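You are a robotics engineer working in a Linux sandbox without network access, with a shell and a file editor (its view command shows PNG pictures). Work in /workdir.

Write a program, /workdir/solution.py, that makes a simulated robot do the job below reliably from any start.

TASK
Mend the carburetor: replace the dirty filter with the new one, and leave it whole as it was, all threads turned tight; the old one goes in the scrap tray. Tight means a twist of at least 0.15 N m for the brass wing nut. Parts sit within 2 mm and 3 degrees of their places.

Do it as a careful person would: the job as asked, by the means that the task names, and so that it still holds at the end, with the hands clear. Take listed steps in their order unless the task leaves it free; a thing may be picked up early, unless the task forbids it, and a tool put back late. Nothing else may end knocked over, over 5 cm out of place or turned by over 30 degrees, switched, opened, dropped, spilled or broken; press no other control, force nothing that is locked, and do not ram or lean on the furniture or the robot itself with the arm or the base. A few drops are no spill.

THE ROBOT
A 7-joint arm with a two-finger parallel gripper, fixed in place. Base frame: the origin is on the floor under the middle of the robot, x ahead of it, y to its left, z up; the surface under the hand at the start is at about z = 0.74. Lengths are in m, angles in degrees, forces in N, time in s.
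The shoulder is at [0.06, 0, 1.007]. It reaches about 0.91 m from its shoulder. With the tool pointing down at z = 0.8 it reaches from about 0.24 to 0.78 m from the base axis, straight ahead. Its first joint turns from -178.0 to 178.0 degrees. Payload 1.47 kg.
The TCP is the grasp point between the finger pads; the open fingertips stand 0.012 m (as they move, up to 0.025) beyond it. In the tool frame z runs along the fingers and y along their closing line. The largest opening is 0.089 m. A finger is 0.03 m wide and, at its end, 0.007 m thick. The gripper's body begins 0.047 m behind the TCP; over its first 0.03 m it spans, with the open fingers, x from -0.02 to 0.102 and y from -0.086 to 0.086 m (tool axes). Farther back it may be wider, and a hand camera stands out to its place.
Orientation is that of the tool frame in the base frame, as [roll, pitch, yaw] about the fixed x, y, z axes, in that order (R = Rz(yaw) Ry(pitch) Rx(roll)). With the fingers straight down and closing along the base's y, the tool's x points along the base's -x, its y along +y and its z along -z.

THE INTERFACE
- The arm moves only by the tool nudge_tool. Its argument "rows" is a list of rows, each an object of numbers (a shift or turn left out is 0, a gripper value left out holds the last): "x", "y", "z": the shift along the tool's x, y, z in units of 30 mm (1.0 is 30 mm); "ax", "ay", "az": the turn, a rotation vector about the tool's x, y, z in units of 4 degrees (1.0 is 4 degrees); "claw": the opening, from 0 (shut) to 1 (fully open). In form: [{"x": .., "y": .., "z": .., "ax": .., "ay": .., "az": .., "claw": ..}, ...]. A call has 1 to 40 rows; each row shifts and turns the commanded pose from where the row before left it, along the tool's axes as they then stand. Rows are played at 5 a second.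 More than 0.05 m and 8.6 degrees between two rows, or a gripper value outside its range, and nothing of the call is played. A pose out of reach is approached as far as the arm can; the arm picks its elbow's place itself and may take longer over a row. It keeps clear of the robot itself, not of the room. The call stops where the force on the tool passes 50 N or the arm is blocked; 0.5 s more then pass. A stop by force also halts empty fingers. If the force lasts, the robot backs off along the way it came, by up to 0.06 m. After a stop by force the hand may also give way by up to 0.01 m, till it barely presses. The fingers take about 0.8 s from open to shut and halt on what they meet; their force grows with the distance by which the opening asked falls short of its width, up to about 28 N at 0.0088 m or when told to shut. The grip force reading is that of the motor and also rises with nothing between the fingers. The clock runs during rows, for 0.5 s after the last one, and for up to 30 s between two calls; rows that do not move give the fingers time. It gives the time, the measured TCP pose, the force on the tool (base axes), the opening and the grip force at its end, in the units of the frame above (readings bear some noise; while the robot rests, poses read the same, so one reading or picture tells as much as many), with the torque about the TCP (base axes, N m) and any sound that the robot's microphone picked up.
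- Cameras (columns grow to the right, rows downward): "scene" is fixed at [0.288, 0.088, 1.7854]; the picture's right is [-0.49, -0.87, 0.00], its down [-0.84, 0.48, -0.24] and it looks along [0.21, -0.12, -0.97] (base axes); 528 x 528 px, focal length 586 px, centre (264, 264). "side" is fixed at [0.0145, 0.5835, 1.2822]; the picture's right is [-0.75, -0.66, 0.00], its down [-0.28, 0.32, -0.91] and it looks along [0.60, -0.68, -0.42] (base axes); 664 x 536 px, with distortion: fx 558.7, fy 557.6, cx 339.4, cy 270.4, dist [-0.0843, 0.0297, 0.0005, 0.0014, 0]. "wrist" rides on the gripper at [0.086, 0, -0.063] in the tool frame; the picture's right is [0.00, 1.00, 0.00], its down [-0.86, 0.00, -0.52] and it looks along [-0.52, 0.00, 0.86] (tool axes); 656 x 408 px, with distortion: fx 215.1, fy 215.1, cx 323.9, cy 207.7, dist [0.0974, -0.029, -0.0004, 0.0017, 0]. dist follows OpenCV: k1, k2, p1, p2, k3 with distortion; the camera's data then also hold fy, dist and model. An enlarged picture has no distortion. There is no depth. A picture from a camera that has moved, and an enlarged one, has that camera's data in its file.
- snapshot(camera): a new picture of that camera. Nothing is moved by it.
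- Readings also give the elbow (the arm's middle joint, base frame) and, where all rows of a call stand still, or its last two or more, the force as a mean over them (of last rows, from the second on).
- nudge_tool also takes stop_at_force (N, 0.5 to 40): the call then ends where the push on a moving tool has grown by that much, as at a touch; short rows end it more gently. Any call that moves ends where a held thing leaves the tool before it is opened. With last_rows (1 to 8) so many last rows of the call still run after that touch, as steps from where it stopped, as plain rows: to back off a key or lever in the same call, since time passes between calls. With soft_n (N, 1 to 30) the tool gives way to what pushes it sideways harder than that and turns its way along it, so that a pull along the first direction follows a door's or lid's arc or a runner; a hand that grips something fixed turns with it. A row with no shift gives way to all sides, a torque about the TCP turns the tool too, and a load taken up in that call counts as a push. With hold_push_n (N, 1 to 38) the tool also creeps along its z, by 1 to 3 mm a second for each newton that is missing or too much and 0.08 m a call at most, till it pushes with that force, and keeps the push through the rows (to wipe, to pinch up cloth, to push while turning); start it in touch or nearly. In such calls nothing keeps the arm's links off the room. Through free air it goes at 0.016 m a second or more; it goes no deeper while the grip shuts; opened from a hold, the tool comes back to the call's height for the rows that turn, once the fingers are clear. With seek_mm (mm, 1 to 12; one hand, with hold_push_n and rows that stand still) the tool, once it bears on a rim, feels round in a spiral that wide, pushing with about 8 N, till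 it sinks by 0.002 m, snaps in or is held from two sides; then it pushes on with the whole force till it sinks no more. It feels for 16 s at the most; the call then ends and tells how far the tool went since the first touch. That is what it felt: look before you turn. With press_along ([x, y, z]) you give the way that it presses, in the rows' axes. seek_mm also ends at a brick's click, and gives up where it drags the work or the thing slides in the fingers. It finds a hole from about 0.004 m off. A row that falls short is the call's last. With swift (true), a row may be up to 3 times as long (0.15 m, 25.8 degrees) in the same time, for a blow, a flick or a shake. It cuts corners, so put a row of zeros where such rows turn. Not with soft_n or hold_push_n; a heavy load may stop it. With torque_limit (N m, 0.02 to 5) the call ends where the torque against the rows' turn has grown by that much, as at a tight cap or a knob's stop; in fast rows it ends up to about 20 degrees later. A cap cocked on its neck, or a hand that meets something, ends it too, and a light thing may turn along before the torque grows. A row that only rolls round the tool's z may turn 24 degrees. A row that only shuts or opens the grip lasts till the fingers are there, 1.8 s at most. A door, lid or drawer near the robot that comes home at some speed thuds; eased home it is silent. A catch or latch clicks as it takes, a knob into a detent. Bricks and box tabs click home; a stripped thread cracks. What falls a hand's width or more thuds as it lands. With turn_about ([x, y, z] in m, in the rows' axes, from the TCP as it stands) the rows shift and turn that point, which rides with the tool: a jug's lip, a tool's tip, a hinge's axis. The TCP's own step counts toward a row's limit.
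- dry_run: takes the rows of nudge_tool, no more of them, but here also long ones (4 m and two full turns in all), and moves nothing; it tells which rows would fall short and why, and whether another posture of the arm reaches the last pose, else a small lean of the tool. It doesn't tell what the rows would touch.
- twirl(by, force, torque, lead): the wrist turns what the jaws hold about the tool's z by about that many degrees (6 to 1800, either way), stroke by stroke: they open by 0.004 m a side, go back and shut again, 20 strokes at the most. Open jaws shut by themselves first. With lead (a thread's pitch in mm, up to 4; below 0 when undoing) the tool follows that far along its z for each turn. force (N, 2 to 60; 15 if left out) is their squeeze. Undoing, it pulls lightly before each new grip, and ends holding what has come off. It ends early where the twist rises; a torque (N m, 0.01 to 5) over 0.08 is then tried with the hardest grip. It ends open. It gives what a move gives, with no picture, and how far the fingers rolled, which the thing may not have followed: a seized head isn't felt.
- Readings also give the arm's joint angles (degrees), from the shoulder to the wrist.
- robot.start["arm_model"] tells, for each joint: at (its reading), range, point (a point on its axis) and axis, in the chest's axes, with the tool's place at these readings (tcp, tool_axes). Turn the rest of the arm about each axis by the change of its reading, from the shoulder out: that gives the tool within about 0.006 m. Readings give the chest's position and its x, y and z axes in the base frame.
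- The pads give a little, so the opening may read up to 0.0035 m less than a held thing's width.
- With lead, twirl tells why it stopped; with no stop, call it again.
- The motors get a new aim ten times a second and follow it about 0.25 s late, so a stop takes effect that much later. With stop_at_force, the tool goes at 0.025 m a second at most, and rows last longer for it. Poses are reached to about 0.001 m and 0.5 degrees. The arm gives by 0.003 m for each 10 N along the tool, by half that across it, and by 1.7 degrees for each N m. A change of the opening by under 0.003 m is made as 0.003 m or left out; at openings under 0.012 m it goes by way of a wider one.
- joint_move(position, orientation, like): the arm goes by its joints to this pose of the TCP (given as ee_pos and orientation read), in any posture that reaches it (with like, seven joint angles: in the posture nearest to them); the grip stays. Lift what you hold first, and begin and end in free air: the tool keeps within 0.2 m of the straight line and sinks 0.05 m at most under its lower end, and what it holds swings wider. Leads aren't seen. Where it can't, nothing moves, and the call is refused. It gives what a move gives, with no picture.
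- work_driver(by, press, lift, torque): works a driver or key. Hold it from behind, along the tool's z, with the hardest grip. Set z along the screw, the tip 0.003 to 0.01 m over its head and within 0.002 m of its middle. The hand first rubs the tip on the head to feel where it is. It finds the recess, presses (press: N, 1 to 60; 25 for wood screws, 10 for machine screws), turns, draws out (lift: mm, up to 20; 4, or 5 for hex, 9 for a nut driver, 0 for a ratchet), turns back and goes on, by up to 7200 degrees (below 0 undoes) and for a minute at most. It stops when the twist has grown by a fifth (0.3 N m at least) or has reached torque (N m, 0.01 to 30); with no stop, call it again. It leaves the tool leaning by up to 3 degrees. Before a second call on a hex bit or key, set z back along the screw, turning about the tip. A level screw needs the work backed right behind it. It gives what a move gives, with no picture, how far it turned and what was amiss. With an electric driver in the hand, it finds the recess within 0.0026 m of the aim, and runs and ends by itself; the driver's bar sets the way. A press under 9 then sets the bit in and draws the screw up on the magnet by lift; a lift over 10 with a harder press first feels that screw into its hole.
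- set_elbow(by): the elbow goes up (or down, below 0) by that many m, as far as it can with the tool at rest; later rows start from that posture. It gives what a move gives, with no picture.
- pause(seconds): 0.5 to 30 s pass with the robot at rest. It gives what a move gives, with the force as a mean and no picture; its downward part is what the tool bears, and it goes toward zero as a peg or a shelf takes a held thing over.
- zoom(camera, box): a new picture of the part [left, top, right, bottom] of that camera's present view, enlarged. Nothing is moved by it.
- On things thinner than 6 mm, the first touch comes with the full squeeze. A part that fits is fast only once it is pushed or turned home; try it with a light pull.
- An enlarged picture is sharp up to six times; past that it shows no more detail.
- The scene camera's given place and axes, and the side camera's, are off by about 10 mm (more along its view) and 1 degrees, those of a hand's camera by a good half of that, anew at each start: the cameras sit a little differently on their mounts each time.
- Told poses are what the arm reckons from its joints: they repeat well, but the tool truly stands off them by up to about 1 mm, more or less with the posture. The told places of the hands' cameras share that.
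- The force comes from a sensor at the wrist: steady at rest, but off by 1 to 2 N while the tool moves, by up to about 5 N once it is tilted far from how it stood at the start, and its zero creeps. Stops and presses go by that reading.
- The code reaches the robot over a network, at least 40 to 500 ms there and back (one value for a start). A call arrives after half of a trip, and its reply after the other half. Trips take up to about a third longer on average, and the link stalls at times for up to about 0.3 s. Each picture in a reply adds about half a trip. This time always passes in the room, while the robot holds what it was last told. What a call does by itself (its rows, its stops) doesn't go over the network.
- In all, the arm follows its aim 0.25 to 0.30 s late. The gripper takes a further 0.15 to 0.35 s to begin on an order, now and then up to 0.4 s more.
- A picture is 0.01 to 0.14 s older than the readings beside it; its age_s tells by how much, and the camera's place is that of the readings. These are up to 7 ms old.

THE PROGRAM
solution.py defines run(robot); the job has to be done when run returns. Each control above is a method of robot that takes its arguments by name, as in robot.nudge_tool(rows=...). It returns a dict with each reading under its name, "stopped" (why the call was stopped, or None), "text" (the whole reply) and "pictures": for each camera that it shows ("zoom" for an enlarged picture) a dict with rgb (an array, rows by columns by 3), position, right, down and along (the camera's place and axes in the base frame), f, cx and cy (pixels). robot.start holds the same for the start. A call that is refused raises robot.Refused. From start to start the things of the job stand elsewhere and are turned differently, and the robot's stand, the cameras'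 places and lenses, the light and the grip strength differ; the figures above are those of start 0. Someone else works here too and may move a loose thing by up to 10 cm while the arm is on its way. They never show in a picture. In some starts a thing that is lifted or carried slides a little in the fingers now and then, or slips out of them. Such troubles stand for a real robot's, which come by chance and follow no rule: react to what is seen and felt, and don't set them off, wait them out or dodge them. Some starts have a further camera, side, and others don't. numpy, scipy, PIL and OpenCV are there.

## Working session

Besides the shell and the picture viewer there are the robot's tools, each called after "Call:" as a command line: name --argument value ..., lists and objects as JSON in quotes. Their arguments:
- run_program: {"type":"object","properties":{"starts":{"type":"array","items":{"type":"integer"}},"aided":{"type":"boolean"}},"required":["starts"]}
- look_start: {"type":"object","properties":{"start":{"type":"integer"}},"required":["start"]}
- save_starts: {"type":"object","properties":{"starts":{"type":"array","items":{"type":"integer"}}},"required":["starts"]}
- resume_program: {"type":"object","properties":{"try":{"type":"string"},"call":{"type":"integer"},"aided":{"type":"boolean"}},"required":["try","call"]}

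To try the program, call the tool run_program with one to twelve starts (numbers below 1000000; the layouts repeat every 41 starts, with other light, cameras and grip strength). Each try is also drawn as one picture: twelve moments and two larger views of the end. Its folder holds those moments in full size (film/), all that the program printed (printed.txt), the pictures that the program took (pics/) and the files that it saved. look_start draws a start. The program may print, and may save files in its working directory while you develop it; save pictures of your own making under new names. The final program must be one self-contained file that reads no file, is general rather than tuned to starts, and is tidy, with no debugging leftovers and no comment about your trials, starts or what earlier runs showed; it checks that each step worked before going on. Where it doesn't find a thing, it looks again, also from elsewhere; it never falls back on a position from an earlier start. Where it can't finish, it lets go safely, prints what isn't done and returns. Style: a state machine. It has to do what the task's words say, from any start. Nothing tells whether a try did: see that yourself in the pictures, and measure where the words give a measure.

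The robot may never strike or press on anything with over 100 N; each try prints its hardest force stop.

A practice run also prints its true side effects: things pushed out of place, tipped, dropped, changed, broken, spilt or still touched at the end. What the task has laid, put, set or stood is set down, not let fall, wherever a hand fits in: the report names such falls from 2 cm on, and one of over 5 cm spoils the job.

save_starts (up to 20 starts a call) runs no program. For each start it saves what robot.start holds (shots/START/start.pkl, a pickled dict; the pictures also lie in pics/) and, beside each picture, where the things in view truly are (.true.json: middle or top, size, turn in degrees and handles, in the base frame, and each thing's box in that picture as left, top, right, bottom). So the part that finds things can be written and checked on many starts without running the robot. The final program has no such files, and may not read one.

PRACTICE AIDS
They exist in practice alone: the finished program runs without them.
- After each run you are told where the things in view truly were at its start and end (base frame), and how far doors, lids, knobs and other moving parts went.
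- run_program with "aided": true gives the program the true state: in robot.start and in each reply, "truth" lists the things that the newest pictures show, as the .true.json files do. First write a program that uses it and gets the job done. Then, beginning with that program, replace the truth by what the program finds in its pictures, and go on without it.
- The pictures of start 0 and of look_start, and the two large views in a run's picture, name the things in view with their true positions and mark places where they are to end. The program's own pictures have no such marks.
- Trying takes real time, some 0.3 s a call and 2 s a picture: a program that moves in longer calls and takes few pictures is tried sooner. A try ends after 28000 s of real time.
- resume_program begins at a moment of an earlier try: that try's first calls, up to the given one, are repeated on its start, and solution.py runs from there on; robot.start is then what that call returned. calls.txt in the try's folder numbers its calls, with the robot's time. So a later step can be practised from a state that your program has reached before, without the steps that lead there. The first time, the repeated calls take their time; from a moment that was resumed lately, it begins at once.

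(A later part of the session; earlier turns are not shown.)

Call:
run_program --starts '[30,31,32,33,34,35,36,37,38,39]' --aided false

```text
start 30: the program ran to its end; ended at 1030 s after 626 calls; force stops 0; side effects: none; picture: runs/051_start30/film.png
truly, at the start (base frame, m): new filter middle [0.589, 0.232, 0.762], turned -110.0 degrees; air cleaner cover middle [0.69, 0.02, 0.886], turned -90.0 degrees; brass wing nut middle [0.69, 0.02, 0.905], turned -90.0 degrees; dirty filter middle [0.69, 0.02, 0.858], turned -90.0 degrees; scrap tray top [0.69, -0.24, 0.744], turned -90.0 degrees
truly, at the end (base frame, m): new filter middle [0.69, 0.02, 0.858], turned -143.0 degrees; air cleaner cover middle [0.691, 0.021, 0.886], turned -90.0 degrees; brass wing nut middle [0.69, 0.02, 0.905], turned -83.0 degrees; dirty filter middle [0.686, -0.237, 0.766], turned -136.0 degrees; scrap tray top [0.69, -0.24, 0.744], turned -90.0 degrees
While fitting the new filter: stopped in row 6: the held thing left the tool
While fitting the new filter: stopped in row 6: the held thing left the tool
Done: the new filter is in and the wing nut is tight (0.31 N m).

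start 31: the program ran to its end; ended at 952 s after 575 calls; force stops 0; side effects: none; picture: runs/051_start31/film.png
truly, at the start (base frame, m): new filter middle [0.577, 0.427, 0.762], turned -169.0 degrees; air cleaner cover middle [0.59, 0.17, 0.886], turned -90.0 degrees; brass wing nut middle [0.59, 0.17, 0.905], turned -90.0 degrees; dirty filter middle [0.59, 0.17, 0.858], turned -90.0 degrees; scrap tray top [0.59, -0.09, 0.744], turned -90.0 degrees
truly, at the end (base frame, m): new filter middle [0.59, 0.171, 0.858], turned 176.0 degrees; air cleaner cover middle [0.59, 0.17, 0.886], turned -89.0 degrees; brass wing nut middle [0.59, 0.17, 0.905], turned -66.0 degrees; dirty filter middle [0.591, -0.087, 0.766], turned -150.0 degrees; scrap tray top [0.59, -0.09, 0.744], turned -90.0 degrees; scrap tray middle [0.59, -0.09, 0.755], turned -90.0 degrees
Done: the new filter is in and the wing nut is tight (0.26 N m).

start 32: the program ran to its end; ended at 1053 s after 553 calls; force stops 0; side effects: none; picture: runs/051_start32/film.png
truly, at the start (base frame, m): new filter middle [0.65, 0.377, 0.762], turned 158.0 degrees; air cleaner cover middle [0.59, 0.17, 0.886], turned -90.0 degrees; brass wing nut middle [0.59, 0.17, 0.905], turned -90.0 degrees; dirty filter middle [0.59, 0.17, 0.858], turned -90.0 degrees; scrap tray top [0.59, -0.09, 0.744], turned -90.0 degrees
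truly, at the end (base frame, m): new filter middle [0.59, 0.17, 0.858], turned 142.0 degrees; air cleaner cover middle [0.59, 0.171, 0.886], turned -89.0 degrees; brass wing nut middle [0.59, 0.17, 0.905], turned -65.0 degrees; dirty filter middle [0.591, -0.086, 0.766], turned -165.0 degrees; scrap tray top [0.59, -0.09, 0.744], turned -90.0 degrees; scrap tray middle [0.59, -0.09, 0.755], turned -90.0 degrees
Done: the new filter is in and the wing nut is tight (0.30 N m).

start 33: the program ran to its end; ended at 911 s after 617 calls; force stops 0; side effects: none; picture: runs/051_start33/film.png
truly, at the start (base frame, m): new filter middle [0.609, 0.24, 0.762], turned -52.0 degrees; air cleaner cover middle [0.69, 0.02, 0.886], turned -90.0 degrees; brass wing nut middle [0.69, 0.02, 0.905], turned -90.0 degrees; dirty filter middle [0.69, 0.02, 0.858], turned -90.0 degrees; scrap tray top [0.69, -0.24, 0.744], turned -90.0 degrees
truly, at the end (base frame, m): new filter middle [0.69, 0.021, 0.858], turned -68.0 degrees; air cleaner cover middle [0.69, 0.021, 0.886], turned -102.0 degrees; brass wing nut middle [0.69, 0.02, 0.905], turned -81.0 degrees; dirty filter middle [0.69, -0.237, 0.766], turned -134.0 degrees; scrap tray top [0.69, -0.24, 0.744], turned -90.0 degrees
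While putting the cover back: stopped in row 7: the held thing left the tool
Done: the new filter is in and the wing nut is tight (0.26 N m).

start 34: the program ran to its end; ended at 850 s after 557 calls; force stops 0; side effects: none; picture: runs/051_start34/film.png
truly, at the start (base frame, m): new filter middle [0.499, 0.333, 0.762], turned 134.0 degrees; air cleaner cover middle [0.64, 0.12, 0.886], turned -90.0 degrees; brass wing nut middle [0.64, 0.12, 0.905], turned -90.0 degrees; dirty filter middle [0.64, 0.12, 0.858], turned -90.0 degrees; scrap tray top [0.64, -0.14, 0.744], turned -90.0 degrees
truly, at the end (base frame, m): new filter middle [0.641, 0.12, 0.858], turned 103.0 degrees; air cleaner cover middle [0.64, 0.121, 0.886], turned -89.0 degrees; brass wing nut middle [0.64, 0.12, 0.905], turned -72.0 degrees; dirty filter middle [0.64, -0.135, 0.766], turned -151.0 degrees; scrap tray top [0.64, -0.14, 0.744], turned -90.0 degrees; scrap tray middle [0.64, -0.14, 0.755], turned -90.0 degrees
Done: the new filter is in and the wing nut is tight (0.27 N m).

start 35: the program ran to its end; ended at 851 s after 547 calls; force stops 0; side effects: none; picture: runs/051_start35/film.png
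truly, at the start (base frame, m): new filter middle [0.55, 0.343, 0.762], turned -101.0 degrees; air cleaner cover middle [0.59, 0.12, 0.886], turned -90.0 degrees; brass wing nut middle [0.59, 0.12, 0.905], turned -90.0 degrees; dirty filter middle [0.59, 0.12, 0.858], turned -90.0 degrees; scrap tray top [0.59, -0.14, 0.744], turned -90.0 degrees
truly, at the end (base frame, m): new filter middle [0.59, 0.119, 0.858], turned -130.0 degrees; air cleaner cover middle [0.59, 0.12, 0.886], turned -89.0 degrees; brass wing nut middle [0.59, 0.12, 0.905], turned -73.0 degrees; dirty filter middle [0.59, -0.137, 0.766], turned -150.0 degrees; scrap tray top [0.59, -0.14, 0.744], turned -90.0 degrees; scrap tray middle [0.59, -0.14, 0.755], turned -90.0 degrees
Done: the new filter is in and the wing nut is tight (0.28 N m).

start 36: the program ran to its end; ended at 1069 s after 587 calls; force stops 0; side effects: none; picture: runs/051_start36/film.png
truly, at the start (base frame, m): new filter middle [0.58, 0.187, 0.762], turned 102.0 degrees; air cleaner cover middle [0.69, 0.02, 0.886], turned -90.0 degrees; brass wing nut middle [0.69, 0.02, 0.905], turned -90.0 degrees; dirty filter middle [0.69, 0.02, 0.858], turned -90.0 degrees; scrap tray top [0.69, -0.24, 0.744], turned -90.0 degrees
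truly, at the end (base frame, m): new filter middle [0.69, 0.021, 0.858], turned 86.0 degrees; air cleaner cover middle [0.691, 0.02, 0.886], turned -90.0 degrees; brass wing nut middle [0.69, 0.02, 0.905], turned -78.0 degrees; dirty filter middle [0.691, -0.238, 0.766], turned -135.0 degrees; scrap tray top [0.69, -0.24, 0.744], turned -90.0 degrees
Done: the new filter is in and the wing nut is tight (0.27 N m).

start 37: the program ran to its end; ended at 925 s after 589 calls; force stops 0; side effects: none; picture: runs/051_start37/film.png
truly, at the start (base frame, m): new filter middle [0.419, 0.304, 0.762], turned 68.0 degrees; air cleaner cover middle [0.59, 0.12, 0.886], turned -90.0 degrees; brass wing nut middle [0.59, 0.12, 0.905], turned -90.0 degrees; dirty filter middle [0.59, 0.12, 0.858], turned -90.0 degrees; scrap tray top [0.59, -0.14, 0.744], turned -90.0 degrees; scrap tray middle [0.59, -0.14, 0.755], turned -90.0 degrees
truly, at the end (base frame, m): new filter middle [0.591, 0.121, 0.858], turned 37.0 degrees; air cleaner cover middle [0.59, 0.121, 0.886], turned -88.0 degrees; brass wing nut middle [0.59, 0.12, 0.905], turned -70.0 degrees; dirty filter middle [0.591, -0.135, 0.766], turned -150.0 degrees; scrap tray top [0.59, -0.14, 0.744], turned -90.0 degrees; scrap tray middle [0.59, -0.14, 0.755], turned -90.0 degrees
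Done: the new filter is in and the wing nut is tight (0.30 N m).

start 38: the program ran to its end; ended at 891 s after 582 calls; force stops 0; side effects: none; picture: runs/051_start38/film.png
truly, at the start (base frame, m): new filter middle [0.636, 0.399, 0.762], turned 176.0 degrees; air cleaner cover middle [0.59, 0.12, 0.886], turned -90.0 degrees; brass wing nut middle [0.59, 0.12, 0.905], turned -90.0 degrees; dirty filter middle [0.59, 0.12, 0.858], turned -90.0 degrees; scrap tray top [0.59, -0.14, 0.744], turned -90.0 degrees; scrap tray middle [0.59, -0.14, 0.755], turned -90.0 degrees
truly, at the end (base frame, m): new filter middle [0.59, 0.12, 0.858], turned 144.0 degrees; air cleaner cover middle [0.591, 0.12, 0.886], turned -88.0 degrees; brass wing nut middle [0.59, 0.12, 0.905], turned -71.0 degrees; dirty filter middle [0.592, -0.136, 0.766], turned -151.0 degrees; scrap tray top [0.59, -0.14, 0.744], turned -90.0 degrees; scrap tray middle [0.59, -0.14, 0.755], turned -90.0 degrees
Done: the new filter is in and the wing nut is tight (0.30 N m).

start 39: the program ran to its end; ended at 1002 s after 577 calls; force stops 0; side effects: none; picture: runs/051_start39/film.png
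truly, at the start (base frame, m): new filter middle [0.669, 0.307, 0.762], turned -98.0 degrees; air cleaner cover middle [0.59, 0.07, 0.886], turned -90.0 degrees; brass wing nut middle [0.59, 0.07, 0.905], turned -90.0 degrees; dirty filter middle [0.59, 0.07, 0.858], turned -90.0 degrees; scrap tray top [0.59, -0.19, 0.744], turned -90.0 degrees
truly, at the end (base frame, m): new filter middle [0.59, 0.071, 0.858], turned -113.0 degrees; air cleaner cover middle [0.591, 0.07, 0.886], turned -104.0 degrees; brass wing nut middle [0.59, 0.07, 0.905], turned -76.0 degrees; dirty filter middle [0.591, -0.186, 0.766], turned -151.0 degrees; scrap tray top [0.59, -0.19, 0.744], turned -90.0 degrees; scrap tray middle [0.59, -0.19, 0.755], turned -90.0 degrees
Done: the new filter is in and the wing nut is tight (0.32 N m).
```

View /workdir/runs/051_start33/film.png

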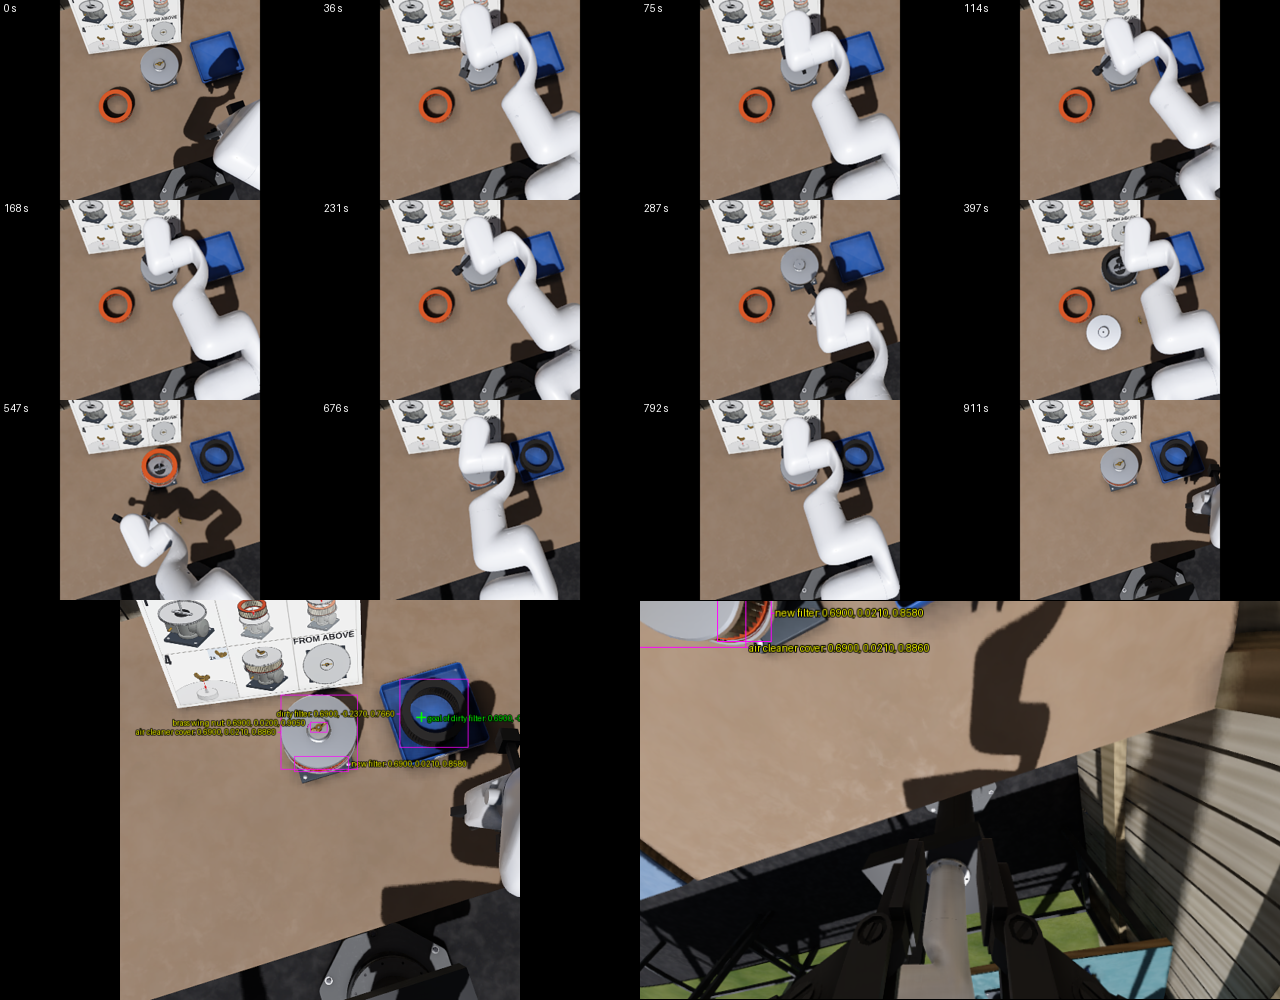

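View /workdir/runs/051_start30/film.png

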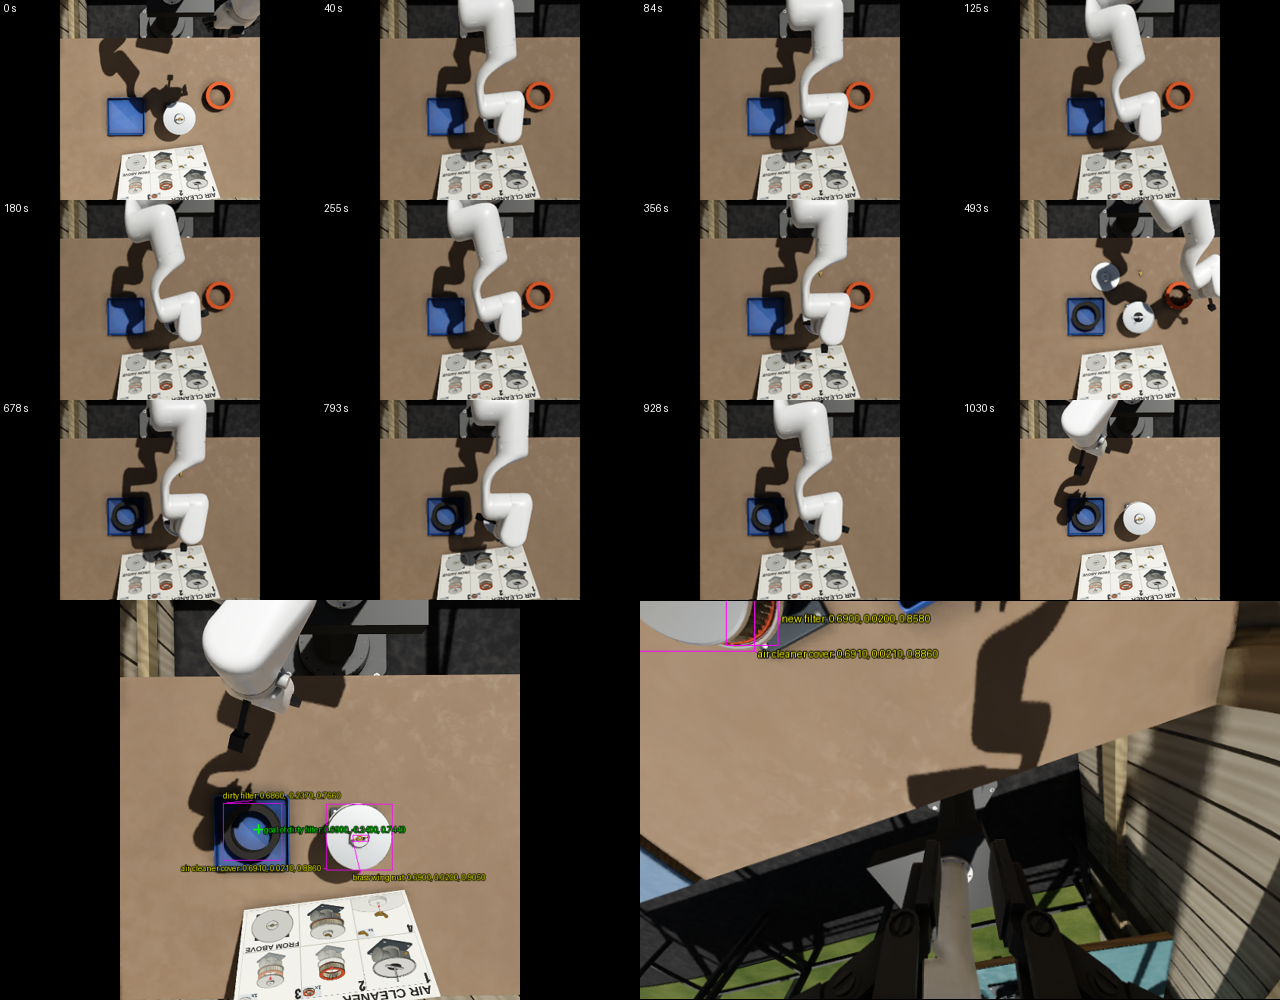

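```bash
cd /workdir; cat src/*.py | cmp - solution.py && echo "solution.py is the clean build"; grep -n -i "truth\|pickle\|debug\|open(['\"]" solution.py; ls runs/051_start33 runs/051_start33/film; ls runs/051_start33/pics | tail -8; for k in 30 33; do echo == $k; grep -n -i "thud\|left the tool\|crack" runs/051_start$k/calls.txt | cut -c1-260; done; grep -l -i "thud\|crack" runs/051_start*/calls.txt
```

```text
solution.py is the clean build
runs/051_start33:
calls.txt
film
film.png
pics
printed.txt
solution.py

runs/051_start33/film:
00_0s.png
01_36s.png
02_75s.png
03_114s.png
04_168s.png
05_231s.png
06_287s.png
07_397s.png
08_547s.png
09_676s.png
10_792s.png
11_911s.png
532_zoom.json
532_zoom.png
665_zoom.json
665_zoom.png
669_wrist.json
669_wrist.png
670_zoom.json
670_zoom.png
== 30
== 33
```

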